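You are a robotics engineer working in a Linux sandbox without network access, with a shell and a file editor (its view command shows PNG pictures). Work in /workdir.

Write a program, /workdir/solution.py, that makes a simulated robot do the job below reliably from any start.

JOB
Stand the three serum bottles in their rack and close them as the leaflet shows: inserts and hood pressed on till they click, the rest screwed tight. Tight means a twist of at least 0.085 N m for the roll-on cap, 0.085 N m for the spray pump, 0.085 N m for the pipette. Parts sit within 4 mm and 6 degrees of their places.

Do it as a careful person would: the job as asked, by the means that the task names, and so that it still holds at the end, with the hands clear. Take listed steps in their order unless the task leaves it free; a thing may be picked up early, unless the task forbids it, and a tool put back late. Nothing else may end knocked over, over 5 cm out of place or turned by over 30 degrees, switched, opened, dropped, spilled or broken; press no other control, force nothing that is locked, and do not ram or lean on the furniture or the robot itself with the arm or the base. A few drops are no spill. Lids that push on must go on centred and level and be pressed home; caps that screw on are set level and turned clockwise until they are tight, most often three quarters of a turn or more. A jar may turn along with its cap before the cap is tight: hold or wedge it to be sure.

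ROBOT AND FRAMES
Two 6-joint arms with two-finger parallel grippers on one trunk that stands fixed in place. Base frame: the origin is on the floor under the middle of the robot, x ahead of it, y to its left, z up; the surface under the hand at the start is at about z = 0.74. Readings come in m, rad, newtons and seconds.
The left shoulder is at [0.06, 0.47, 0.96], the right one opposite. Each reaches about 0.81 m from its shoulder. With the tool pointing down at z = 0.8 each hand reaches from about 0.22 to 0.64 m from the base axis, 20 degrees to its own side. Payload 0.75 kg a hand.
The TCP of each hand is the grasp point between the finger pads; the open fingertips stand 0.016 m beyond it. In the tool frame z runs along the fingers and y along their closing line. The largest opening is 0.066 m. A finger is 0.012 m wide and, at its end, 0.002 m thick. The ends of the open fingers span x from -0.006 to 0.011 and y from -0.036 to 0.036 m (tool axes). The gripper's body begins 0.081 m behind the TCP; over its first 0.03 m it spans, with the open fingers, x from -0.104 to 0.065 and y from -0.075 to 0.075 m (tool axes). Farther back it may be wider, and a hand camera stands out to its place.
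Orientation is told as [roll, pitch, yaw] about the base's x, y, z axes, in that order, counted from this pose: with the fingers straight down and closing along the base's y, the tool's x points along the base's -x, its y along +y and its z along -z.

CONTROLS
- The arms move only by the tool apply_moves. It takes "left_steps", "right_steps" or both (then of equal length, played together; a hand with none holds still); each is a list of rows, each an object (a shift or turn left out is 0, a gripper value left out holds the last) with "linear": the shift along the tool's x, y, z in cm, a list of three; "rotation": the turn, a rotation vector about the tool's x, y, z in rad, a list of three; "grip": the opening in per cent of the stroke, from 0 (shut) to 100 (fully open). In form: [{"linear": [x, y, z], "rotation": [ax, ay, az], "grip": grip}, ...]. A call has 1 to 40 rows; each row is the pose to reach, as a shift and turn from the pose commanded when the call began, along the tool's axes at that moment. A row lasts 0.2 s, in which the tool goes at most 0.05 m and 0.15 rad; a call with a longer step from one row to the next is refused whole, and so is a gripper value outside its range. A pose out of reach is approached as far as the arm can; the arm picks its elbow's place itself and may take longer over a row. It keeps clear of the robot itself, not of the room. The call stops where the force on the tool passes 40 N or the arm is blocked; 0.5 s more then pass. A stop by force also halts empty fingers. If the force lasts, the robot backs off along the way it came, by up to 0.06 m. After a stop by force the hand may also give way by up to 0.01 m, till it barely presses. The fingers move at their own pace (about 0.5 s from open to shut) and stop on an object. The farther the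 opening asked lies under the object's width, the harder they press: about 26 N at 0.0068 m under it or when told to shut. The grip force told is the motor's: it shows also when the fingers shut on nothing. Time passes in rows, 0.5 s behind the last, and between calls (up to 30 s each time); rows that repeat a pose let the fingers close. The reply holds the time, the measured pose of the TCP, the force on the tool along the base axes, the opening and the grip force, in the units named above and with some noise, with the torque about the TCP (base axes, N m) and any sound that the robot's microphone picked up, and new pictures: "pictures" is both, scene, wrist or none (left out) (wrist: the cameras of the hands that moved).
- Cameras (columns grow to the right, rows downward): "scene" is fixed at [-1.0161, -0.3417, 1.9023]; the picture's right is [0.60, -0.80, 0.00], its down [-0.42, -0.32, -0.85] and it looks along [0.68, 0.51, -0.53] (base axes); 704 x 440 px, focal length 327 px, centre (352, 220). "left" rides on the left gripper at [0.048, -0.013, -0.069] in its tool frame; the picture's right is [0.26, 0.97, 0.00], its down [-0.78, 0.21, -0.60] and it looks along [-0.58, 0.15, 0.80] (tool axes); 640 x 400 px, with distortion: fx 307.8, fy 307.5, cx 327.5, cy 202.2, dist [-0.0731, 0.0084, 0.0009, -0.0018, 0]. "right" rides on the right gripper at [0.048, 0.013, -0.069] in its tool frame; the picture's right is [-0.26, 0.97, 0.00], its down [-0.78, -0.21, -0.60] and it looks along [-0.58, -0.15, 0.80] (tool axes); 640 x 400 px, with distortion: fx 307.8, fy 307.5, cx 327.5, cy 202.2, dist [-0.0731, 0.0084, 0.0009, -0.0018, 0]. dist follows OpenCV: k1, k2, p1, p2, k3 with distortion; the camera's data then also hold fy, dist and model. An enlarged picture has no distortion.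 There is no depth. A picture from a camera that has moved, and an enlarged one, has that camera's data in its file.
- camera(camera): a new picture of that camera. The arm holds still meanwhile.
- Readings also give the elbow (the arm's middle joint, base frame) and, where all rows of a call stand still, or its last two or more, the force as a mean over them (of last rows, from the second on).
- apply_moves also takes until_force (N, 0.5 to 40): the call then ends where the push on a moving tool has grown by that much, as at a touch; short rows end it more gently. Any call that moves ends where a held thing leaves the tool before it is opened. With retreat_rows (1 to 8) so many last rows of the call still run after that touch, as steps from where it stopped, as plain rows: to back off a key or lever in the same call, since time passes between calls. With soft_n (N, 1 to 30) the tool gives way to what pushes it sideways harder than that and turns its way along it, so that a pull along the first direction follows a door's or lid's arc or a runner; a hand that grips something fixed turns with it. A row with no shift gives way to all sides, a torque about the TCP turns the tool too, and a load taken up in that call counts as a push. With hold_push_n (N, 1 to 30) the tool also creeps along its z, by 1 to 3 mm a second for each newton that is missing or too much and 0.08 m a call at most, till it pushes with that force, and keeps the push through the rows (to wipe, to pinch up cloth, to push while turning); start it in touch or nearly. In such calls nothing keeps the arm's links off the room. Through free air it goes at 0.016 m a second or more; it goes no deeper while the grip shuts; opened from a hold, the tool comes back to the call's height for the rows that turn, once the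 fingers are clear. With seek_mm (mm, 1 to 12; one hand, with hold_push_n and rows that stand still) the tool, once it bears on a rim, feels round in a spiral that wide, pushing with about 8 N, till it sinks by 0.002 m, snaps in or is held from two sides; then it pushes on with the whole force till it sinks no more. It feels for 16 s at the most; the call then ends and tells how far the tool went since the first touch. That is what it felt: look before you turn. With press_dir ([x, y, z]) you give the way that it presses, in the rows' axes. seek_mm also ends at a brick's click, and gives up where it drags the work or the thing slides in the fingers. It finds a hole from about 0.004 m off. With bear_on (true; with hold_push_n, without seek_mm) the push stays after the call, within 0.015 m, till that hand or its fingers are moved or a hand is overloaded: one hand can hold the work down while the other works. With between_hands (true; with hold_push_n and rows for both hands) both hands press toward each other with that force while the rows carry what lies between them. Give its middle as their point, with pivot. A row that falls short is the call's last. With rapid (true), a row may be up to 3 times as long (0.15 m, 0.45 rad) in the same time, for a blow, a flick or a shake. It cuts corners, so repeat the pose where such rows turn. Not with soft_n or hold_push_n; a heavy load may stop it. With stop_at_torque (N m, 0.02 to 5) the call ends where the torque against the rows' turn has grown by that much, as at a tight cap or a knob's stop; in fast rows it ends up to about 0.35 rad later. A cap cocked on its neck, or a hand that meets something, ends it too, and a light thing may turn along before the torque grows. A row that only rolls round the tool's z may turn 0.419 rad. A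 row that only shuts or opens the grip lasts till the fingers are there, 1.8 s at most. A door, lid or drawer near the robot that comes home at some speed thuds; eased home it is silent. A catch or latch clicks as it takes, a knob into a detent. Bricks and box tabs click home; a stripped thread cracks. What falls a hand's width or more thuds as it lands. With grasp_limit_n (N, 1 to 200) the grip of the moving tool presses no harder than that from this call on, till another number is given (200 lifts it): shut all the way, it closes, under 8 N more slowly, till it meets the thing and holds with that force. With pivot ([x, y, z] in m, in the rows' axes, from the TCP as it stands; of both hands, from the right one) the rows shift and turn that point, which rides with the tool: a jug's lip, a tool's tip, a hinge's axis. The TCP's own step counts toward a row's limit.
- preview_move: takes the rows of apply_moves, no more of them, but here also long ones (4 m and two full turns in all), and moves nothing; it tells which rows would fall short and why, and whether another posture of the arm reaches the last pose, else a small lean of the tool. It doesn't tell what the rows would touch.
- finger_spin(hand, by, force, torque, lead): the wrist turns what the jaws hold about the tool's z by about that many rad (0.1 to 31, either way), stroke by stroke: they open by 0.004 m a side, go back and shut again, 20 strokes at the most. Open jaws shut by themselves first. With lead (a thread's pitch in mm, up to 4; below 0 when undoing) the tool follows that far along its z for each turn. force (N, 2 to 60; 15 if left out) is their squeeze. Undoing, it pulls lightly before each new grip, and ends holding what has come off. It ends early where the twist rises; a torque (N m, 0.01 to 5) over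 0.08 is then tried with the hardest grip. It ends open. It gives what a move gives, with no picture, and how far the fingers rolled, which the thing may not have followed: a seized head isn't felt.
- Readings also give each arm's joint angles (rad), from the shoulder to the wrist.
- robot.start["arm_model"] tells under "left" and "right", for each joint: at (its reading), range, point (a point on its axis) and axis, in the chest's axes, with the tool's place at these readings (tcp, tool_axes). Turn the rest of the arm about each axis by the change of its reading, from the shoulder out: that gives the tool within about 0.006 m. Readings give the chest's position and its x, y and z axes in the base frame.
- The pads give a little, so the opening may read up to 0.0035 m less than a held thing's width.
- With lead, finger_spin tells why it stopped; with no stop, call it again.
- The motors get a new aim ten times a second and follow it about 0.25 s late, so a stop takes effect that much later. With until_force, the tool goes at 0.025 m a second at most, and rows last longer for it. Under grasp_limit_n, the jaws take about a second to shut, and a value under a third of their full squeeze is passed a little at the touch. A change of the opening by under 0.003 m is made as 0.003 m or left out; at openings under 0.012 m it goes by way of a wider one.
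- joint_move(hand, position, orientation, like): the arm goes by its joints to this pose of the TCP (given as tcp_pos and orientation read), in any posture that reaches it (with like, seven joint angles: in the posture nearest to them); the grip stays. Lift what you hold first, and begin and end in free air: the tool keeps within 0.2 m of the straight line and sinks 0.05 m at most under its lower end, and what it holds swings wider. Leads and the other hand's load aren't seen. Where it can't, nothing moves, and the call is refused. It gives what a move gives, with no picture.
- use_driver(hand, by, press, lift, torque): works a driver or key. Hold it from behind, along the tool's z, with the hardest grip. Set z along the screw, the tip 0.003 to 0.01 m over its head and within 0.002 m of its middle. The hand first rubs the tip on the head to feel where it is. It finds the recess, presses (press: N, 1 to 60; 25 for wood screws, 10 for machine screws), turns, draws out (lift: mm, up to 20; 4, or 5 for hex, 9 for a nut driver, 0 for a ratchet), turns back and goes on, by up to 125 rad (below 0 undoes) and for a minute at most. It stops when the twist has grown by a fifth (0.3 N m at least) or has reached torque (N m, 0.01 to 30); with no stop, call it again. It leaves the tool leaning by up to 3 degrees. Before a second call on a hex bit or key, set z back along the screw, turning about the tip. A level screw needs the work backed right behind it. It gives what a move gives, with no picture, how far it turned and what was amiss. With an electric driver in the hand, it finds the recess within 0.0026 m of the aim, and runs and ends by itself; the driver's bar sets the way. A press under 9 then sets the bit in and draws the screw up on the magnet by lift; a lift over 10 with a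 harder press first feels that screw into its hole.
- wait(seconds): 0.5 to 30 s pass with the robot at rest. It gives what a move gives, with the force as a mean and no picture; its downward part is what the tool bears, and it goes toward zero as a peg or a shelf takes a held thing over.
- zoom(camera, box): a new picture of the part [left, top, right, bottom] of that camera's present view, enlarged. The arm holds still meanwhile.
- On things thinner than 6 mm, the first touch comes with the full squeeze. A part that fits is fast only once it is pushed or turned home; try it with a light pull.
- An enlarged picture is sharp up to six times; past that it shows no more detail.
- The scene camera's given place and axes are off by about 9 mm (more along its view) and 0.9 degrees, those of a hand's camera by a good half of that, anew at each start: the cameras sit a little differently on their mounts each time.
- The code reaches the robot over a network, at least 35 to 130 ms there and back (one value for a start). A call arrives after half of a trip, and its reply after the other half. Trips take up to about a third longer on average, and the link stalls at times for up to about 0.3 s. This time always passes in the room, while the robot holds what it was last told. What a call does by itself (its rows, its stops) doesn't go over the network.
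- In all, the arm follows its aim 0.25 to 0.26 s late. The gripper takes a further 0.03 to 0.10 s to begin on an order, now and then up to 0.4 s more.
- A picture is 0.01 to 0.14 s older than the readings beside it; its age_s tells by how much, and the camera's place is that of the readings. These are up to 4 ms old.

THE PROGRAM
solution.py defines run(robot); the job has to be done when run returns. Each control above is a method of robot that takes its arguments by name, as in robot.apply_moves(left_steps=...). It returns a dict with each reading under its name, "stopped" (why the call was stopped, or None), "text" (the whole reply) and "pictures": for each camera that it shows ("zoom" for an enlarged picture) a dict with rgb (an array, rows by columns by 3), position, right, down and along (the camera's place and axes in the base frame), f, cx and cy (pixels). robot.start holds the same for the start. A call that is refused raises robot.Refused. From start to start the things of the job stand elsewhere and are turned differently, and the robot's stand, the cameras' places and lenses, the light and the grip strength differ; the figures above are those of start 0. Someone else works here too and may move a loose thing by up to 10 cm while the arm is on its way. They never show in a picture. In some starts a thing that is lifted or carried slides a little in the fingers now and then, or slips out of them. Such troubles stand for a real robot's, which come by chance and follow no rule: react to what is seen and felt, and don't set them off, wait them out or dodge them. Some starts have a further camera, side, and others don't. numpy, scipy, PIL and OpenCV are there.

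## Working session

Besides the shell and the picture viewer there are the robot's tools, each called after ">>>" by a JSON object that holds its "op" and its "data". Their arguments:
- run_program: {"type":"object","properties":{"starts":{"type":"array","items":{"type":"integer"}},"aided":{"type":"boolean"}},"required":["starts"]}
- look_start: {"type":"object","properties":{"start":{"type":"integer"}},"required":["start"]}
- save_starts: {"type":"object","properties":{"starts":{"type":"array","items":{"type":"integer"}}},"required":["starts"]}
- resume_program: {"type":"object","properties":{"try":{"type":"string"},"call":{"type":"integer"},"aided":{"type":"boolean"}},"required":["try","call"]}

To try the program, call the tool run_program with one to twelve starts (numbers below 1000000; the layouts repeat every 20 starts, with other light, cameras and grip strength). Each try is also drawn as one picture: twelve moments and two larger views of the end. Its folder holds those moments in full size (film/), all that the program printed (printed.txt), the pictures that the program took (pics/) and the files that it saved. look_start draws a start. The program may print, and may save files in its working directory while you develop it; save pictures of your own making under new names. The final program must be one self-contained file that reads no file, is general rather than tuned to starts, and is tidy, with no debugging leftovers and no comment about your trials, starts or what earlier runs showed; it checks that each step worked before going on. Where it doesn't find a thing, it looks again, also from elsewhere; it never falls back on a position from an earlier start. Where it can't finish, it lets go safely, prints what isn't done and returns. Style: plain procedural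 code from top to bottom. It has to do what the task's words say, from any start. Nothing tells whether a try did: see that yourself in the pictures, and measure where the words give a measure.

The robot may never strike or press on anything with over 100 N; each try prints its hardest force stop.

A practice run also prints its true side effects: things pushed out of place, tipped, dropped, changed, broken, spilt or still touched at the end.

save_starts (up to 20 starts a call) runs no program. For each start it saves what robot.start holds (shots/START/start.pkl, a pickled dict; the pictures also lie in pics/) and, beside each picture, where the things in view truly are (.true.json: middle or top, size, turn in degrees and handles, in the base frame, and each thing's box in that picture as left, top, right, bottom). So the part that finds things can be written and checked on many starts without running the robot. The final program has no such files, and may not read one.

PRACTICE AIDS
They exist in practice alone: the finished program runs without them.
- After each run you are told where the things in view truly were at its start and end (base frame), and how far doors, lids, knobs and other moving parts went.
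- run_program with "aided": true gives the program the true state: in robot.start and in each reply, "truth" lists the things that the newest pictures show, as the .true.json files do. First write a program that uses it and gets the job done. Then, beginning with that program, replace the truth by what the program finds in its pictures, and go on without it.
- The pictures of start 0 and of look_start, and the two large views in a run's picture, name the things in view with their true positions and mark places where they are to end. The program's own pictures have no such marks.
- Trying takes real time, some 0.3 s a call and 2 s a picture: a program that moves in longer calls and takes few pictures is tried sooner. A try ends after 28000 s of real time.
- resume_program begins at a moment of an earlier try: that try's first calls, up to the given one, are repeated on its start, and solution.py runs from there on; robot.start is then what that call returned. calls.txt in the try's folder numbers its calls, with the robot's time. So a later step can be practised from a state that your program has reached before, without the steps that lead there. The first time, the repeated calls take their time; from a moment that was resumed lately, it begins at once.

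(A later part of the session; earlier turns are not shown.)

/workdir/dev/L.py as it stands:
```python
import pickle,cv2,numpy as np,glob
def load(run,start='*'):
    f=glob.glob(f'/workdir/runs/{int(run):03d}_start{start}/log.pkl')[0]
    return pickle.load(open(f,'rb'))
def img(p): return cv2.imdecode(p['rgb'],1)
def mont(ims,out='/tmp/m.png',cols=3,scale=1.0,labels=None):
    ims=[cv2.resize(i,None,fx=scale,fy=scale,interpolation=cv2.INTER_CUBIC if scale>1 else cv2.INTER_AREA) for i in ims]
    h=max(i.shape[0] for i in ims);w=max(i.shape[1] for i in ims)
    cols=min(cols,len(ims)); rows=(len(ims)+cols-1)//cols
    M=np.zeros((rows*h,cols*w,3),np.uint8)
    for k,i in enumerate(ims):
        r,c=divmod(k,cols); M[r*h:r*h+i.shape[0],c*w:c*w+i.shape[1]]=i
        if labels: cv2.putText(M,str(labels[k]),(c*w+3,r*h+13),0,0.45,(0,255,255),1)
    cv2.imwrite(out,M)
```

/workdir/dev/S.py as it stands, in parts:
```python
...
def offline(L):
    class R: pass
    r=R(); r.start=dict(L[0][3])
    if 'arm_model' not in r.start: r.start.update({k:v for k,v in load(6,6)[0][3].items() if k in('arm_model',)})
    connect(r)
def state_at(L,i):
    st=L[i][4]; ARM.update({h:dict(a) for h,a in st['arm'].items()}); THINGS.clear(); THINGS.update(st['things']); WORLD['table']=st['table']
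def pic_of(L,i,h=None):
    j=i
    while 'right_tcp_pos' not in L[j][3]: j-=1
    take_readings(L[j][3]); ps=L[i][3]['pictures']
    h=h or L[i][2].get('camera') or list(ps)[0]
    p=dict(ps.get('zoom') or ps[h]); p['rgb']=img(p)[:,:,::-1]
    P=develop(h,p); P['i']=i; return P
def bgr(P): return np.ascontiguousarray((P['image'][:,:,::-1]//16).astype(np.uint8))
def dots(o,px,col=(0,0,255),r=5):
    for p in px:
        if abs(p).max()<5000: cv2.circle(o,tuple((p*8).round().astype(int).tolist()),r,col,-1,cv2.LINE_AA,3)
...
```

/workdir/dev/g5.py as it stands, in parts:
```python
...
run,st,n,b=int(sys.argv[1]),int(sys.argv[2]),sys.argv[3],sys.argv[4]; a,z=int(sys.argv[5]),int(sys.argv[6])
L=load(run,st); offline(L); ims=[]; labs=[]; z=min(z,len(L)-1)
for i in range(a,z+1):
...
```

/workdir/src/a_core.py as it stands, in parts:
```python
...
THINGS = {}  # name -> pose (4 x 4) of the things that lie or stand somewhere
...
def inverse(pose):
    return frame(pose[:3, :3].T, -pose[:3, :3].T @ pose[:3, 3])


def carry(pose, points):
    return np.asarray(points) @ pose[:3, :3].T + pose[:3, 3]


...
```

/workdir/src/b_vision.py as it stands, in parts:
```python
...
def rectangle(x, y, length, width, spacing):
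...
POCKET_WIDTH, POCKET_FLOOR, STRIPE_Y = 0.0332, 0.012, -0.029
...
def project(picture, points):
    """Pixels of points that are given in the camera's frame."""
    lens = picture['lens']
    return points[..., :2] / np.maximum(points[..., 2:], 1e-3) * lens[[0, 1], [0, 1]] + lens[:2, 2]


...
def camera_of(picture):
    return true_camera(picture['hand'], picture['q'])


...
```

```bash
cd /workdir && cat runs/030_start2/notes.txt | cut -c1-220 | head -60; echo ------; cat runs/030_start3/notes.txt | cut -c1-220
```

```text
#136 STEP rose
#148 inspect rose 0.85 1.00 [481.1,18.2,740.6]
#148 direct rose 1.48 right -24.0
#151 approach rose 0.79 [481.3,18.2,740.1]
#153 approach rose 0.84 [481.0,17.8,739.7]
#160 held rose 31.2 0.89 [-0.3,-0.2,-0.5,-4.0]
#163 held rose 31.2 0.89 [0.1,0.1,-0.1,-2.8]
#163 rack 0.83 [-0.2,0.1,0.1,3.1]
#166 held rose 31.2 0.89 [-0.0,-0.0,0.0,1.3]
#166 rack 0.88 [0.0,-0.1,0.0,-1.4]
#174 left rose 22.0 [0.0,0.0] 18.4 ros@[453,-125,806] y94 t0 ros@[453,-125,806] y94 t0
#178 rack 0.85 [-0.0,0.2,-0.0,-2.0]
#179 seat rose 0.34 [-2.4,-0.6,-2.0] 0.62 ros@[443,-129,801] y96 t18
#181 rack 0.79 [0.6,0.1,0.0,0.3]
#182 seat rose 0.28 [1.1,0.1,-2.0] 2.22 ros@[443,-129,801] y96 t18
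#185 rack 0.70 [-0.5,-0.9,0.3,4.4]
#186 seat rose 0.29 [-1.0,1.0,-2.8] 0.56 ros@[443,-129,801] y96 t18
#186 TROUBLE the rose does not sit in its place
#189 STEP rose
#198 inspect rose 0.35 1.00 [443.8,-124.8,749.6]
#222 inspect rose 0.00 0.99 [483.3,-124.1,755.8]
#312 TROUBLE the rose was not found
#314 STEP rose
#414 TROUBLE the rose was not found
#416 STEP rose
#477 inspect rose 0.55 1.00 [474.0,-146.9,754.6]
#477 direct rose inf None False
#477 relay rose inf None None
#486 inspect rose 0.00 0.87 [469.1,-150.6,753.0]
#511 inspect rose 0.00 1.00 [412.8,-145.3,753.2]
#600 TROUBLE the rose was not found
#602 STEP rose
#702 TROUBLE the rose was not found
#705 STEP rose
#805 TROUBLE the rose was not found
------
#140 STEP rose
#152 inspect rose 0.78 1.00 [347.7,-45.2,739.7]
#152 direct rose 0.09 right -0.00
#155 approach rose 0.80 [347.8,-45.3,739.4]
#157 approach rose 0.80 [347.6,-45.6,739.1]
#163 held rose 31.1 0.88 [-0.0,0.1,-0.2,-11.4]
#166 held rose 31.1 0.88 [0.2,-0.0,-0.4,-2.1]
#166 rack 0.96 [-0.0,-0.3,-0.1,0.8]
#169 held rose 31.1 0.88 [-0.1,0.0,0.1,0.7]
#169 rack 0.97 [-0.1,-0.1,0.0,-1.9]
#174 left rose 22.0 [0.0,0.0] 18.5 ros@[479,-207,806] y93 t1 ros@[479,-207,806] y93 t1
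#178 rack 0.92 [0.1,-0.0,-0.0,2.0]
#179 seat rose 0.94 [0.1,-0.0,0.0] 0.31 ros@[478,-208,788] y93 t0
#179 STEP lemon
#189 inspect lemon 0.88 0.99 [363.3,-112.9,739.7]
#189 direct lemon 0.23 right -0.00
#193 approach lemon 0.82 [362.8,-112.8,739.3]
#195 approach lemon 0.83 [362.9,-112.8,738.9]
#201 held lemon 31.2 0.95 [0.1,0.0,-0.4,-11.5]
#204 held lemon 31.2 0.90 [-0.1,-0.1,0.1,1.5]
#204 rack 0.81 [-0.0,0.4,0.1,-1.0]
#207 held lemon 31.2 0.89 [-0.1,-0.0,0.5,1.7]
#207 rack 0.81 [-0.1,0.1,-0.2,1.0]
#214 left lemon 22.0 [0.0,0.0] 0.16 lem@[481,-267,788] y3 t1 lem@[481,-267,788] y3 t1
#218 rack 0.73 [-0.1,-0.1,0.1,-0.9]
#219 seat lemon 0.93 [-0.1,0.2,0.2] 0.32 lem@[481,-267,788] y3 t0
#219 STEP turmeric
#230 inspect turmeric 0.80 0.96 [493.5,75.8,740.5]
#230 direct turmeric 2.48 right -38.0
#230 relay turmeric 0.63 left [327.0,27.0,739.8]
#233 approach turmeric 0.80 [493.6,75.5,740.1]
#235 approach turmeric 0.79 [493.6,75.4,740.5]
#241 held turmeric 31.1 0.92 [1.4,0.1,4.7,-37.2]
#244 held turmeric 31.1 0.81 [0.2,-0.1,-1.7,-28.8]
#262 inspect turmeric 0.78 0.96 [328.2,27.2,738.3]
#262 direct turmeric 0.25 right -0.00
#266 approach turmeric 0.55 [328.3,27.5,737.5]
#268 approach turmeric 0.63 [328.5,27.5,737.3]
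#274 held turmeric 31.1 0.92 [0.3,0.0,-0.7,-3.4]
#277 held turmeric 31.1 0.90 [0.3,-0.0,-0.4,-4.9]
#277 rack 0.79 [0.7,0.1,-0.2,2.6]
#280 held turmeric 31.1 0.93 [-0.0,-0.0,-0.0,-0.5]
#280 rack 0.74 [0.1,-0.0,0.0,-0.0]
#289 left turmeric 22.0 [0.0,0.0] 0.39 tur@[476,-147,789] y3 t1 tur@[476,-147,789] y3 t1
#293 rack 0.70 [0.1,-0.2,0.1,0.9]
#294 seat turmeric 0.83 [0.2,0.1,-0.3] 0.42 tur@[475,-148,788] y3 t0
#294 STEP roller
#303 inspect roller 0.91 1.00 [567.2,-131.5,748.6]
#303 direct roller inf None False
#303 relay roller 4.2 right [335.6,-123.5,748.5]
#306 approach roller 0.86 [567.3,-131.2,748.0]
#308 approach roller 0.93 [567.5,-131.2,748.1]
#315 held roller 15.7 0.97 [-1.1,-0.0,0.9,18.4]
#318 held roller 15.7 0.92 [-0.0,-0.1,-0.2,-17.4]
#335 inspect roller 0.95 1.00 [339.5,-123.4,748.3]
#335 direct roller 2.19 right -60.0
#338 approach roller 0.67 [339.5,-123.5,746.8]
#340 approach roller 0.69 [339.4,-123.6,746.2]
#346 held roller 15.7 0.95 [0.3,0.0,-3.8,-2.3]
#349 held roller 15.7 0.90 [-0.1,-0.0,0.3,20.3]
#349 rack 0.59 [-0.5,-0.1,0.6,14.7]
#350 stack 0.82 [-2.5,1.7,-0.4]
#353 held roller 15.7 0.88 [-0.0,0.0,0.1,5.2]
#353 rack 0.50 [-0.0,0.5,-0.1,-1.9]
#354 stack 0.93 [-2.7,2.0,-0.5]
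#360 left roller 8.0 [0.0,0.0] 3.6 rol@[482,-267,831] y-32 t1 lem@[481,-267,788] y3 t0
#364 rack 0.62 [-0.7,4.2,-0.7,-17.6]
#365 stack 0.87 [-2.3,-0.5,0.3]
#366 seat roller 0.86 [3.0,-3.1,2.3] 1.25 rol@[481,-267,829] y-24 t0
#368 rack 0.64 [0.8,-3.7,0.5,-1.8]
#369 stack 0.87 [-0.7,0.9,-0.6]
#370 seat roller 0.92 [0.7,-0.9,2.6] 0.70 rol@[481,-267,829] y-24 t0
#373 rack 0.77 [-0.6,-0.5,-0.1,-0.2]
#374 stack 0.95 [0.3,0.8,0.3]
#376 rack 0.89 [-0.0,-0.1,-0.3,0.5]
#377 stack 0.94 [0.2,0.9,0.3]
#387 pressed roller right 0.00 29 snap rol@[481,-267,828] y-24 t0
#389 STEP wiper
#399 inspect wiper 0.99 1.00 [401.9,108.7,740.9]
#399 direct wiper 1.34 right -24.0
#403 approach wiper 0.97 [402.4,108.7,739.3]
#405 approach wiper 0.96 [402.6,108.8,738.5]
#411 held wiper 16.4 0.94 [-0.6,-0.0,0.5,-8.2]
#414 held wiper 16.4 0.91 [-0.0,-0.0,0.0,-0.2]
#414 rack 0.74 [0.7,0.1,0.2,3.1]
#415 stack 0.82 [0.4,0.8,-0.5]
#418 held wiper 16.4 0.89 [0.2,0.0,-0.3,4.5]
#418 rack 0.79 [0.3,0.0,-0.2,-0.4]
#419 stack 0.84 [0.3,0.8,-0.7]
#424 left wiper 9.0 [0.0,0.0] 4.4 wip@[476,-148,825] y151 t0 tur@[475,-148,788] y3 t0
#428 rack 0.79 [-0.2,-0.1,0.2,0.1]
#429 stack 0.91 [0.6,0.9,-0.0]
#430 seat wiper 0.95 [0.1,0.0,1.4] 0.07 wip@[476,-148,823] y151 t0
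#433 rack 0.67 [-0.0,-0.1,0.0,-1.7]
#434 stack 0.97 [0.8,0.8,0.1]
#436 rack 0.63 [-0.3,0.1,-0.1,0.9]
#437 stack 0.95 [0.7,0.8,0.4]
#449 pressed wiper right 0.00 23 snap wip@[476,-147,822] y153 t1
#451 STEP cap
#461 inspect cap 0.99 1.00 [572.4,-231.4,752.6]
#461 direct cap inf None False
#461 relay cap 2.56 right [385.1,-493.2,752.3]
#464 approach cap 0.99 [572.8,-231.2,751.6]
#466 approach cap 0.99 [572.9,-230.9,751.4]
#472 held cap 23.5 1.00 [0.6,-0.0,-1.3,5.4]
#475 held cap 23.0 0.96 [-0.0,0.0,-2.0,-8.1]
#491 inspect cap 0.99 1.00 [387.0,-495.5,752.8]
#491 direct cap 2.14 right -50.0
#494 approach cap 0.98 [386.7,-495.3,752.2]
#496 approach cap 1.00 [386.9,-495.3,752.1]
#502 held cap 23.7 0.97 [-0.2,0.0,0.0,21.3]
#506 held cap 23.7 1.00 [0.1,-0.0,-0.7,-19.0]
#506 rack 0.68 [-0.8,1.5,-0.2,0.7]
#507 stack 0.97 [0.3,-0.1,0.5]
#510 held cap 23.7 0.99 [-0.1,-0.1,0.6,24.3]
#510 rack 0.63 [-0.6,0.7,-0.2,-2.8]
#511 stack 0.96 [0.7,-0.7,0.5]
#513 left cap 29.0 [0.0,0.0] 26.0 cap@[480,-267,853] y-31 t2 lem@[481,-267,788] y3 t0
#516 held cap 23.7 1.00 [0.0,0.0,0.0,-2.8]
#516 rack 0.61 [0.1,-0.4,0.2,-1.3]
#517 stack 0.93 [0.8,-0.2,0.1]
#524 left cap 22.0 [0.0,0.0] 5.9 cap@[481,-267,833] y-31 t0 lem@[481,-267,788] y3 t0
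#528 rack 0.61 [0.3,-1.6,0.8,-0.1]
#529 stack 1.00 [1.4,0.1,1.0]
#530 seat cap 1.00 [-0.8,0.6,5.0] 0.64 cap@[481,-267,833] y-31 t0
#530 strokes cap right 0.00 3.3
#533 rack 0.71 [0.7,0.2,-1.0,1.0]
#534 stack 1.00 [-0.3,0.6,0.9]
#536 rack 0.73 [0.3,-0.2,0.1,0.5]
#537 stack 0.99 [-0.4,0.7,1.0]
#549 stroke 3.3 2 2 1 1 2 3 5 4 cap@[481,-268,831] y141 t0 88] y0 t0
#562 stroke 6.6 7 7 6 9 3 9 2 7 cap@[481,-267,830] y-48 t0 88] y0 t0
#575 stroke 9.9 3 7 5 6 10 9 11 4 cap@[481,-268,828] y124 t0 88] y0 t0
#589 stroke 12.8 4 6 4 5 4 8 13 cap@[481,-268,827] y-25 t0 88] y0 t0
#600 stroke 12.9 10 19 20 22 cap@[481,-268,827] y-28 t0 88] y0 t0
#605 rack 0.75 [-0.5,1.1,-1.4,-1.7]
#606 stack 0.95 [0.4,-0.7,1.6]
#607 seat cap 0.97 [0.0,-0.2,-0.3] 0.37 cap@[481,-268,827] y-27 t0
#607 STEP pump
#616 inspect pump 0.81 0.91 [376.3,-196.9,752.5]
#616 direct pump 3.3 right -65.0
#616 relay pump 2.92 right [410.9,-502.4,752.3]
#619 approach pump 0.86 [376.0,-197.2,751.9]
#621 approach pump 0.89 [375.9,-197.0,751.5]
#627 held pump 23.9 0.94 [-1.0,-0.2,-0.3,-21.3]
#630 held pump 23.9 0.92 [0.1,0.0,0.2,30.6]
#630 rack 0.00 [0.0,0.0,1.6,0.0]
#631 stack 0.00 [-0.0,-0.0,0.0]
#636 rack 0.52 [0.3,-0.9,1.6,2.4]
#636 rack 0.57 [0.3,-1.1,1.8,3.2]
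#640 held pump 23.9 0.91 [0.0,-0.0,0.1,-2.5]
#640 rack 0.00 [0.0,0.0,-0.2,0.0]
#641 stack 0.00 [-0.0,-0.0,0.0]
#644 held pump 23.9 0.90 [-0.0,0.0,0.0,0.3]
#644 rack 0.00 [0.0,0.0,-0.2,0.0]
#645 stack 0.00 [-0.0,-0.0,0.0]
#659 left pump 60.0 [0.0,0.0] 18.9 pum@[477,-208,826] y168 t1 ros@[478,-208,788] y93 t0
#662 held pump 23.9 0.72 [-0.3,-0.0,0.3,-8.3]
#662 rack 0.40 [-0.3,-0.9,0.1,0.3]
#663 stack 0.90 [1.2,-0.8,0.0]
#670 left pump 14.5 [0.0,0.0] 6.1 pum@[479,-208,813] y168 t0 ros@[479,-208,788] y93 t0
#674 rack 1.00 [-1.4,0.3,0.5,8.6]
#675 stack 0.92 [2.3,0.1,0.2]
#676 seat pump 0.94 [0.6,-0.0,5.6] 0.84 pum@[479,-208,813] y168 t0
#676 strokes pump right 0.00 3.3
#680 rack 0.71 [1.8,-0.2,-0.9,-9.5]
#681 stack 0.96 [0.4,0.8,0.6]
#683 rack 0.72 [-0.4,-0.1,-0.0,-0.5]
#684 stack 0.97 [0.3,0.9,0.5]
#696 stroke 3.3 -1 4 2 1 -0 6 6 2 pum@[478,-208,811] y-21 t0 8] y90 t0
#709 stroke 6.6 0 5 4 3 3 7 4 7 pum@[478,-207,810] y152 t1 8] y91 t1
#725 stroke 9.9 9 3 5 5 2 3 4 7 pum@[478,-208,808] y-36 t0 8] y90 t0
#735 stroke 11.5 6 7 9 12 pum@[478,-208,808] y-130 t0 8] y90 t0
#764 stroke 12.1 4 5 4 4 4 6 5 5 5 6 3 12 2 12 0 1 7 5 15 3 9 5 2 2 pum@[478,-208,807] y-165 t0 8] y90 t0
#770 stroke 12.6 12 pum@[478,-208,807] y174 t0 8] y90 t0
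#779 stroke 12.7 17 17 21 24 pum@[479,-208,807] y171 t1 8] y90 t1
#784 rack 0.70 [0.3,0.0,0.0,0.2]
#785 stack 1.00 [-0.3,0.4,1.0]
#786 seat pump 0.87 [-0.2,0.1,-0.9] 0.24 pum@[478,-208,807] y172 t0
#786 STEP hood
#795 inspect hood 0.86 1.00 [420.9,-42.8,740.3]
#795 direct hood 0.03 right -0.00
#798 approach hood 0.74 [421.1,-43.0,739.9]
#800 approach hood 0.83 [420.9,-43.0,739.9]
#808 held hood 21.8 0.95 [-0.4,0.0,0.3,2.3]
#811 held hood 21.8 1.00 [-0.0,-0.0,0.1,0.4]
#811 rack 0.74 [-0.2,-0.2,0.1,-0.2]
#812 stack 0.99 [0.2,0.7,0.3]
#815 held hood 21.8 1.00 [0.0,-0.0,-0.0,0.4]
#815 rack 0.73 [0.0,-0.2,0.1,-0.8]
#816 stack 1.00 [0.2,0.6,0.3]
#820 left hood 21.6 [0.0,0.0] 11.7 hoo@[476,-209,853] y82 t0 ros@[478,-208,788] y91 t0
#823 held hood 21.8 1.00 [0.0,0.0,-0.0,0.5]
#823 rack 0.82 [0.1,0.2,-0.1,0.3]
#824 stack 1.00 [0.2,0.6,0.3]
#833 left hood 6.8 [0.0,0.0] 1.64 hoo@[479,-208,843] y81 t1 ros@[478,-208,788] y91 t0
#837 rack 0.70 [-0.3,-0.1,0.2,1.0]
#838 stack 0.99 [0.4,0.8,0.3]
#839 seat hood 0.90 [-0.1,-0.4,2.1] 0.28 hoo@[478,-208,843] y84 t0
#842 rack 0.76 [0.2,-0.1,-0.0,-0.8]
#843 stack 0.95 [0.4,0.6,0.7]
#845 rack 0.79 [0.0,0.2,0.1,1.4]
#846 stack 0.97 [0.3,0.6,0.6]
#854 pressed hood right 0.00 23 snap hoo@[478,-208,841] y83 t0
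#856 STEP pipette
#866 inspect pipette 0.82 0.81 [518.9,30.8,751.3]
#866 direct pipette 2.29 right 65.0
#870 approach pipette 0.86 [518.8,30.6,751.3]
#872 approach pipette 0.85 [518.8,30.9,751.4]
#880 held pipette 23.8 0.84 [-0.7,0.1,-0.4,-3.5]
#883 held pipette 23.8 0.89 [-1.7,-0.0,0.7,-34.0]
#883 rack 0.81 [-0.5,-0.1,0.8,-1.1]
#884 stack 0.98 [0.9,1.0,-0.5]
#887 held pipette 23.8 0.89 [-0.0,-0.0,0.0,-1.1]
#887 rack 0.84 [-0.5,0.1,-0.2,-3.9]
#888 stack 0.98 [1.0,1.0,-0.4]
#905 left pipette 64.0 [0.0,0.0] 22.5 pip@[476,-147,834] y129 t1 tur@[476,-148,788] y3 t0
#908 held pipette 23.8 0.89 [0.0,0.0,-0.1,-2.1]
#908 rack 0.98 [0.7,0.1,0.0,3.1]
#909 stack 0.94 [1.1,0.6,-1.2]
#916 left pipette 17.3 [0.0,0.0] 6.3 pip@[476,-148,817] y129 t0 tur@[476,-147,788] y3 t0
#920 rack 0.83 [0.3,-0.0,-0.5,0.8]
#921 stack 0.83 [1.7,0.2,-1.5]
#922 seat pipette 0.88 [-1.4,0.9,6.7] 0.36 pip@[475,-147,817] y129 t0
#922 strokes pipette right 0.00 3.3
#925 rack 0.79 [-0.4,0.9,-2.1,2.1]
#926 stack 0.97 [0.9,-0.1,2.1]
#928 rack 0.76 [0.3,-0.6,0.5,3.9]
#929 stack 0.97 [0.9,0.3,2.0]
#941 stroke 3.3 2 4 5 0 2 4 1 4 pip@[475,-148,815] y-59 t0 88] y0 t0
#954 stroke 6.6 3 2 1 4 -3 -1 -1 7 pip@[475,-148,814] y112 t0 88] y0 t0
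#968 stroke 9.9 3 5 4 2 -2 -0 -0 2 pip@[475,-148,812] y-76 t0 88] y0 t0
#981 stroke 12.8 1 1 5 3 2 5 16 pip@[475,-148,811] y132 t0 88] y0 t0
#993 stroke 12.9 2 14 19 20 21 pip@[475,-148,811] y128 t0 88] y0 t0
#998 rack 0.75 [0.1,-0.1,-0.0,3.3]
#999 stack 0.82 [1.1,-0.4,0.7]
#1000 seat pipette 0.92 [-0.4,0.2,1.4] 0.24 pip@[475,-148,811] y129 t0
```

View /workdir/runs/030_start3/film.png

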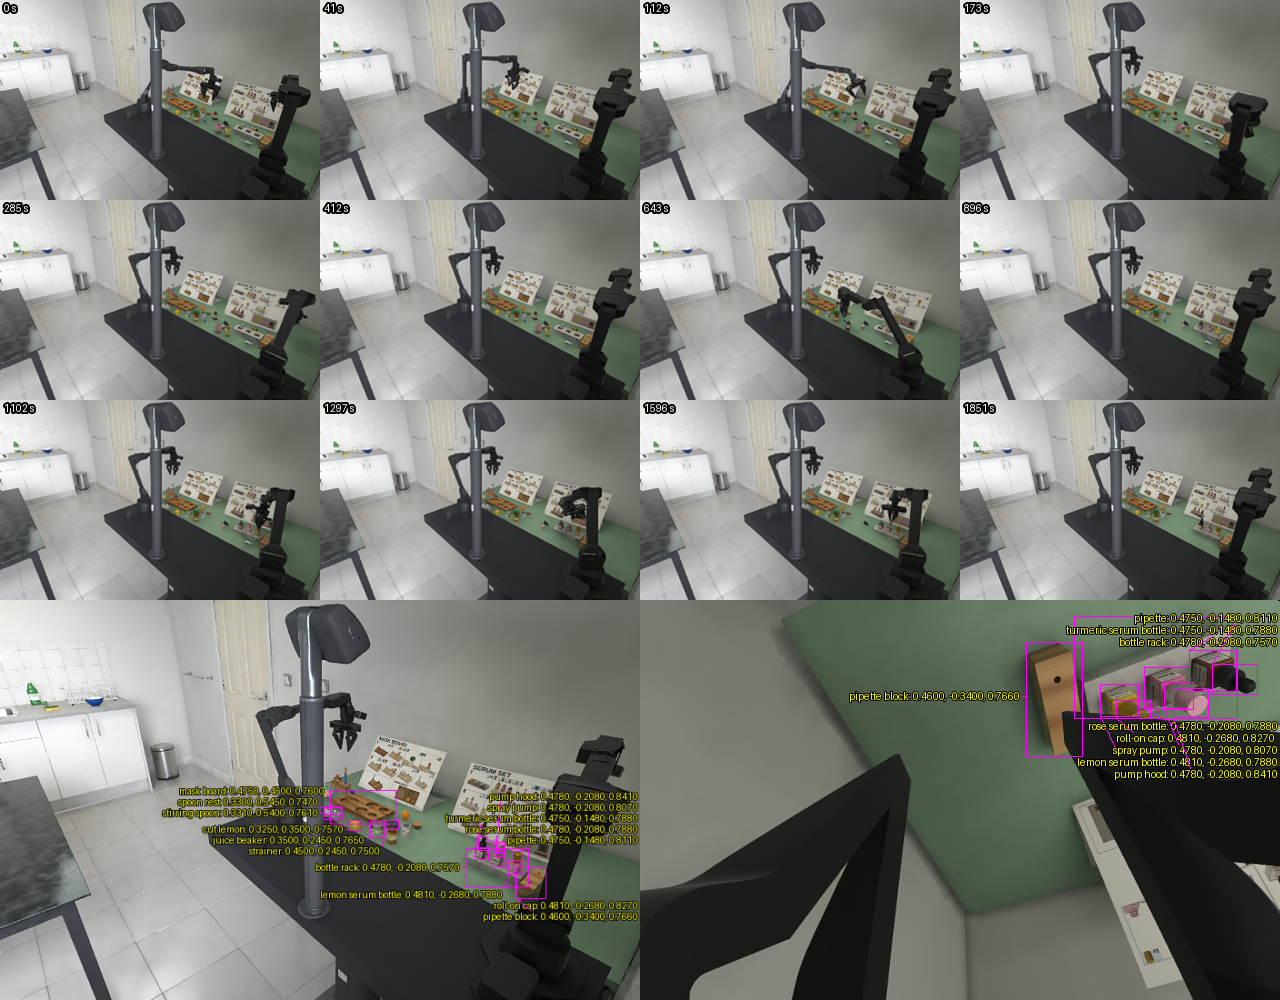

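```bash
cd /workdir && ls -la --time-style=full-iso runs/030_start3 runs/030_start2 | cut -c24-120 | head -50; cd dev; python3 g5.py 30 2 rose rack 163 186
```

```text
nt     4096 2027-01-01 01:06:19.423126837 +0000 .
nt     4096 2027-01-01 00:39:29.339077055 +0000 ..
nt    19540 1970-01-01 00:00:00.000000000 +0000 calls.txt
nt     4096 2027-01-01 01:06:19.359126835 +0000 film
nt  1219639 1970-01-01 00:00:00.000000000 +0000 film.png
nt 26294672 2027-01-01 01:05:36.619125513 +0000 log.pkl
nt     1393 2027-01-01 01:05:36.637953884 +0000 notes.txt
nt    24576 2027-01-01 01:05:25.652446171 +0000 pics
nt      229 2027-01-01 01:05:36.411374253 +0000 printed.txt
nt    96916 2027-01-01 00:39:29.346136005 +0000 solution.py
nt  1910501 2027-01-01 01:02:03.370529508 +0000 st_rose.pkl



nt     4096 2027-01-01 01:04:42.063123827 +0000 .
nt     4096 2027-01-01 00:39:29.339077055 +0000 ..
nt    23507 1970-01-01 00:00:00.000000000 +0000 calls.txt
nt     4096 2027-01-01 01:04:41.987123824 +0000 film
nt  1324202 1970-01-01 00:00:00.000000000 +0000 film.png
nt 23078691 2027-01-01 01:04:00.455122540 +0000 log.pkl
nt    10669 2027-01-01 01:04:00.479782404 +0000 notes.txt
nt    20480 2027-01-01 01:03:53.930194890 +0000 pics
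nt       44 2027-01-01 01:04:00.179685285 +0000 printed.txt
nt    96916 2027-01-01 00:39:29.254075002 +0000 solution.py
nt  1911047 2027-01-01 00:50:22.948721226 +0000 st_cap.pkl
nt  1911166 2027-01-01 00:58:50.966822682 +0000 st_hood.pkl
nt  1910661 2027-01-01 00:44:28.278970956 +0000 st_lemon.pkl
nt  1911205 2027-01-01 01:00:05.938054161 +0000 st_pipette.pkl
nt  1911112 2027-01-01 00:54:08.970984388 +0000 st_pump.pkl
nt  1910947 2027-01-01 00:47:02.690706634 +0000 st_roller.pkl
nt  1910365 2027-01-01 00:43:30.968528209 +0000 st_rose.pkl
nt  1910714 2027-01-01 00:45:18.200612728 +0000 st_turmeric.pkl
nt  1911008 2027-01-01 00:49:07.029905708 +0000 st_wiper.pklTraceback (most recent call last):
  File "/workdir/dev/g5.py", line 10, in <module>
    P=true_tool(h)@ARM[h]['grip'] if ARM[h]['held'] else None
                                         ^
NameError: name 'h' is not defined
```

View /tmp/m.png

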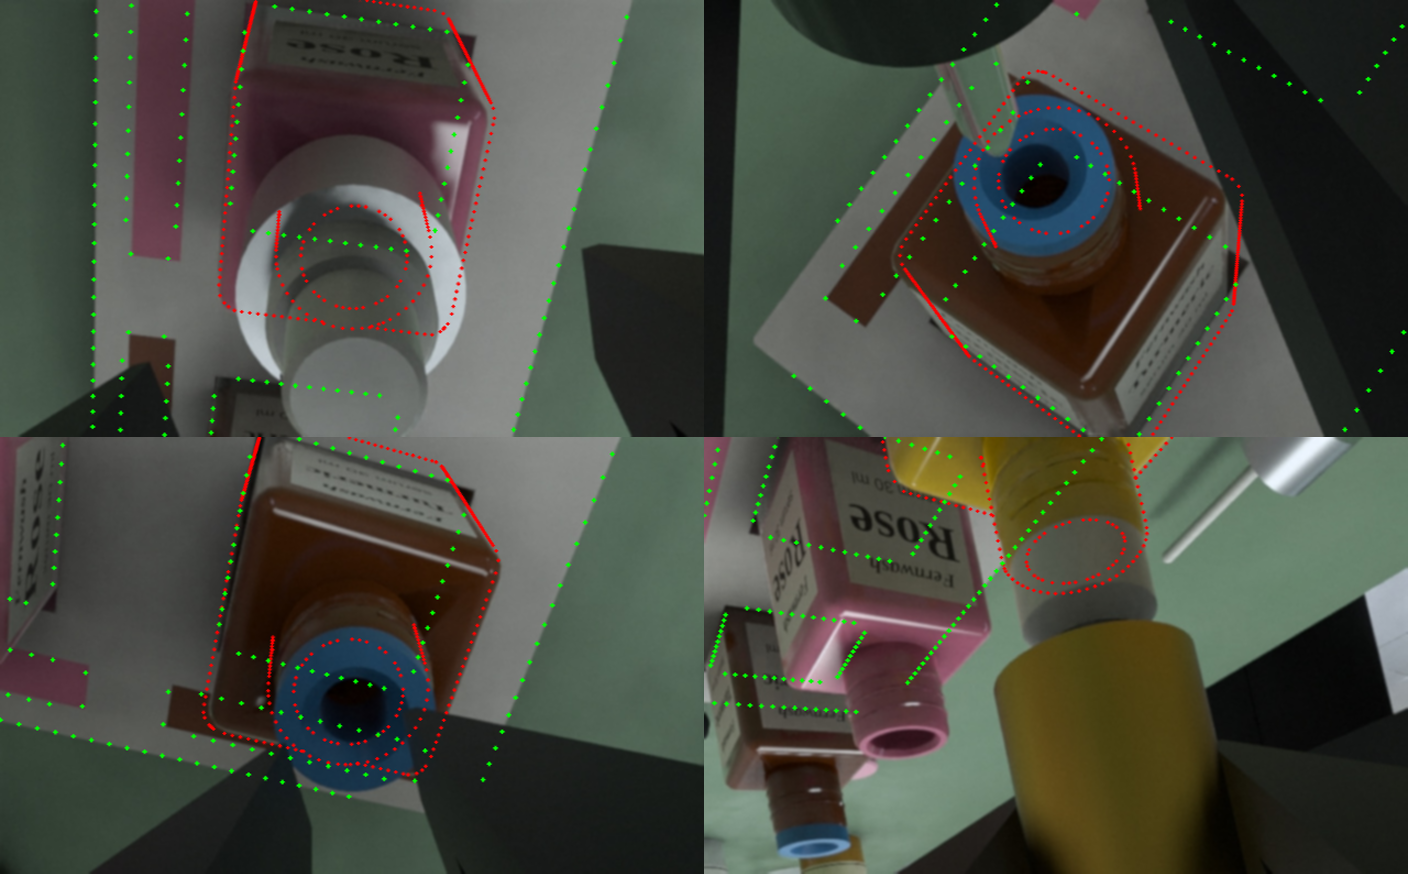

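```bash
cd /workdir/dev; sed -i 's/^L=load(run,st); offline(L); ims=\[\]/h="right"; L=load(run,st); offline(L); ims=[]/' g5.py; rm -f /tmp/m.png; python3 g5.py 30 2 rose rack 163 186; head -c 1500 ../runs/030_start3/calls.txt; tail -n 5 ../runs/030_start3/calls.txt
```

```text
164 /set_on/slide/follow [450,-125,814] y95 t1 [451,-126,757] y95 t0 [-1.1,0.4,38.4] [-1.1,0.4,-2.9] w31.2 
165 /set_on/measure/look [450,-125,814] y95 t1 [451,-126,757] y95 t0 [-1.1,0.5,38.5] [0.3,0.4,-1.7] w31.2 
167 /settle/slide/follow [451,-127,812] y94 t1 [451,-126,757] y95 t0 [-0.5,-1.3,36.4] [-2.7,-3.7,-0.8] w31.2 
168 /settle/slide/follow [451,-126,810] y94 t1 [451,-126,757] y95 t0 [0.1,-0.8,34.8] [-0.6,-1.2,-1.5] w31.2 
169 /settle/slide/follow [451,-124,811] y95 t0 [451,-126,757] y95 t0 [-0.5,1.8,35.1] [0.5,2.9,-1.7] w31.2 
170 /settle/slide/follow [450,-124,810] y95 t1 [451,-126,757] y95 t0 [-1.0,1.4,34.8] [0.7,-0.5,-2.7] w31.2 
171 /settle/slide/follow [451,-126,811] y94 t0 [451,-126,757] y95 t0 [0.4,0.2,35.7] [1.7,2.4,-0.9] w31.2 
172 n/lower/slide/follow [451,-126,807] y95 t1 [451,-126,757] y95 t0 [-0.4,-0.5,31.2] [-2.2,-2.0,-1.6] w31.2 
173 n/lower/slide/follow [452,-125,806] y94 t1 [451,-126,757] y95 t0 [1.6,0.5,30.5] [-1.8,-2.6,1.9] w31.2 
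174 n/lower/slide/follow [453,-125,806] y94 t0 [451,-126,757] y95 t0  [1.7,1.5,5.2] w31.2 
175 /let_go/relax/follow [452,-125,806] y94 t0 [451,-126,757] y95 t0  [1.0,0.7,-1.1] w31.2 
176 n/let_go/set_fingers [443,-129,801] y96 t18 [451,-126,757] y95 t0  [2.0,2.1,-1.5] w44.1 
177 /let_go/slide/follow [443,-129,801] y96 t18 [451,-126,757] y95 t0  [1.2,1.4,-1.6] w44.1 
178 step/check_seat/look [443,-129,801] y96 t18 [451,-126,757] y95 t0  [0.8,1.0,-1.0] w44.1 
180 k_seat/travel/follow [443,-129,801] y96 t18 [451,-126,757] y95 t0  [-1.3,-1.4,-1.8] w44.1 
181 step/check_seat/look [443,-129,801] y96 t18 [451,-126,757] y95 t0  [-1.0,-1.8,-1.1] w44.1 
183 k_seat/travel/follow [443,-129,801] y96 t18 [451,-126,757] y95 t0  [-5.7,-1.9,0.9] w44.1 
184 k_seat/travel/follow [443,-129,801] y96 t18 [451,-126,757] y95 t0  [-0.2,0.9,-0.5] w44.1 
185 step/check_seat/look [443,-129,801] y96 t18 [451,-126,757] y95 t0  [-0.6,0.2,-0.1] w44.1 
1 0.8 s joint_move
2 1.6 s joint_move
3 7.4 s apply_moves
4 11.0 s apply_moves
5 11.8 s apply_moves
6 13.8 s apply_moves
7 14.6 s apply_moves
8 17.5 s apply_moves
9 18.3 s apply_moves
10 20.1 s apply_moves
11 20.9 s apply_moves
12 23.0 s apply_moves
13 23.8 s apply_moves
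14 26.3 s apply_moves
15 27.1 s apply_moves
16 29.9 s apply_moves
17 34.1 s apply_moves
18 34.9 s apply_moves
19 37.8 s apply_moves
20 38.5 s apply_moves
21 41.0 s apply_moves
22 41.8 s apply_moves
23 44.1 s apply_moves
24 44.9 s apply_moves
25 47.0 s apply_moves
26 47.8 s apply_moves
27 49.9 s apply_moves
28 50.7 s apply_moves
29 64.6 s apply_moves
30 65.4 s apply_moves
31 68.5 s apply_moves
32 69.3 s apply_moves
33 72.2 s apply_moves
34 73.0 s apply_moves
35 75.5 s apply_moves
36 76.3 s apply_moves
37 78.8 s apply_moves
38 79.6 s apply_moves
39 82.3 s apply_moves
40 83.1 s apply_moves
41 88.4 s apply_moves
42 89.2 s apply_moves
43 91.3 s apply_moves
44 92.1 s apply_moves
45 97.8 s apply_moves
46 98.5 s apply_moves
47 104.0 s apply_moves
48 104.7 s apply_moves
49 108.6 s apply_moves
50 109.4 s apply_moves
51 111.9 s apply_moves
52 112.7 s apply_moves
53 117.8 s apply_moves
54 118.5 s apply_moves
55 121.4 s apply_moves
56 122.2 s apply_moves
57 130.9 s apply_moves
58 132.3 s apply_moves
59 135.2 s apply_moves
60 136.0 s apply_moves
61 139.0 s apply_moves
62 139.7 s apply_moves
63 143.6 s apply_moves
64 144.4 s apply_moves
65 153.2 s apply_moves
66 153.9 s apply_moves
67 158.7 s apply_moves
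68 159.4 s apply_mo1000 1838.7 s zoom
1001 1840.0 s apply_moves
1002 1841.4 s apply_moves
1003 1843.5 s apply_moves
1004 1851.2 s apply_moves
```

View /tmp/m.png

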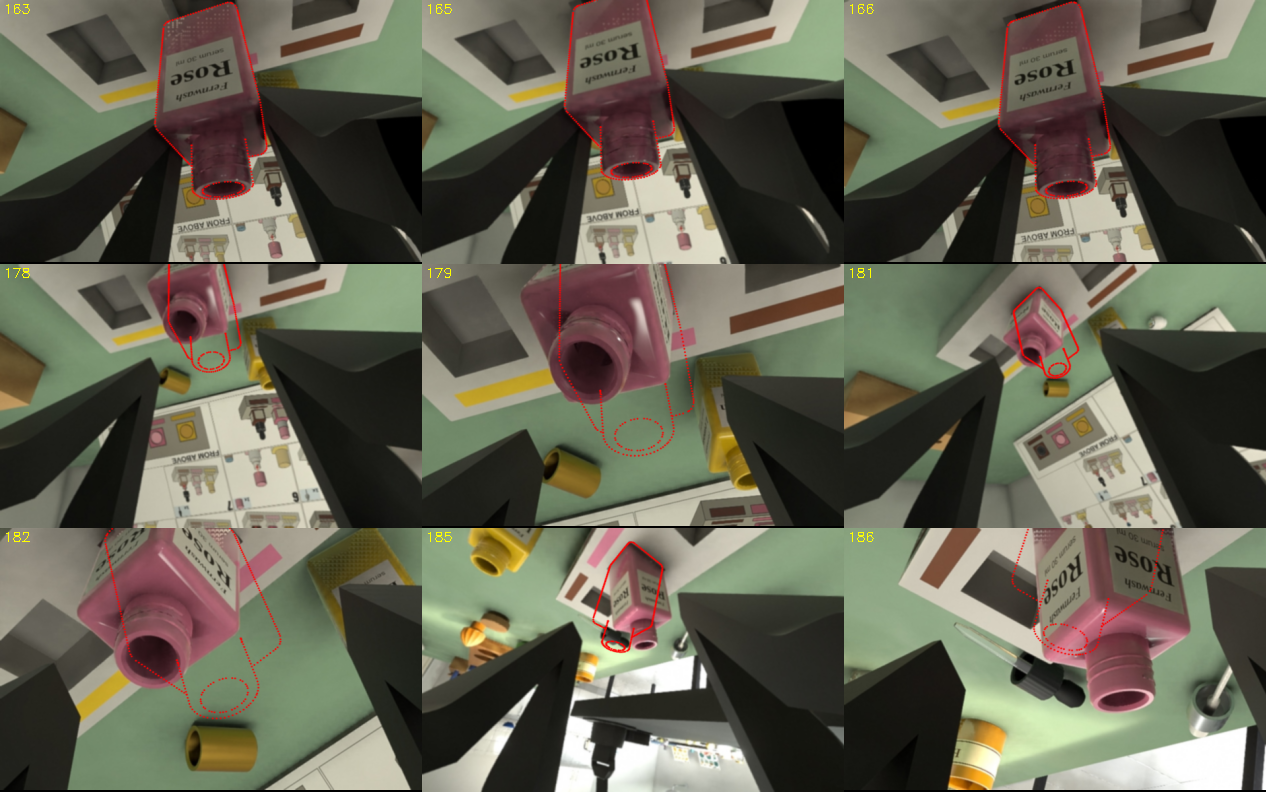

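```bash
cd /workdir/dev; cat > h1.py <<'E'
from S import *
L=load(30,2); offline(L); ims=[]
for i in (162,163,178,179):
    state_at(L,i+1); p=pic_of(L,i,'right'); o=bgr(p); C=inverse(camera_of(p))@THINGS['rack']
    c=project(p,carry(C,[-0.06,0,0.028])); half=0.03*p['lens'][0,0]/carry(C,[-0.06,0,0.028])[2]; k=600/2/half
    o=cv2.warpAffine(o,np.array([[k,0,300-k*c[0]],[0,k,300-k*c[1]]]),(600,600),flags=cv2.INTER_CUBIC)
    o=cv2.convertScaleAbs(o,alpha=1.7)
    for z,col in ((0.034,(0,0,255)),(0.012,(0,255,0))):
        pts=rectangle(-0.06,0,POCKET_WIDTH,POCKET_WIDTH,0.003)[:,:3].copy(); pts[:,2]=z
        dots(o,(project(p,carry(C,pts))-c)*k+300,col,r=10)
    ims.append(o)
mont(ims,cols=2,scale=0.8)
E
python3 h1.py
```

```text
(no output)
```

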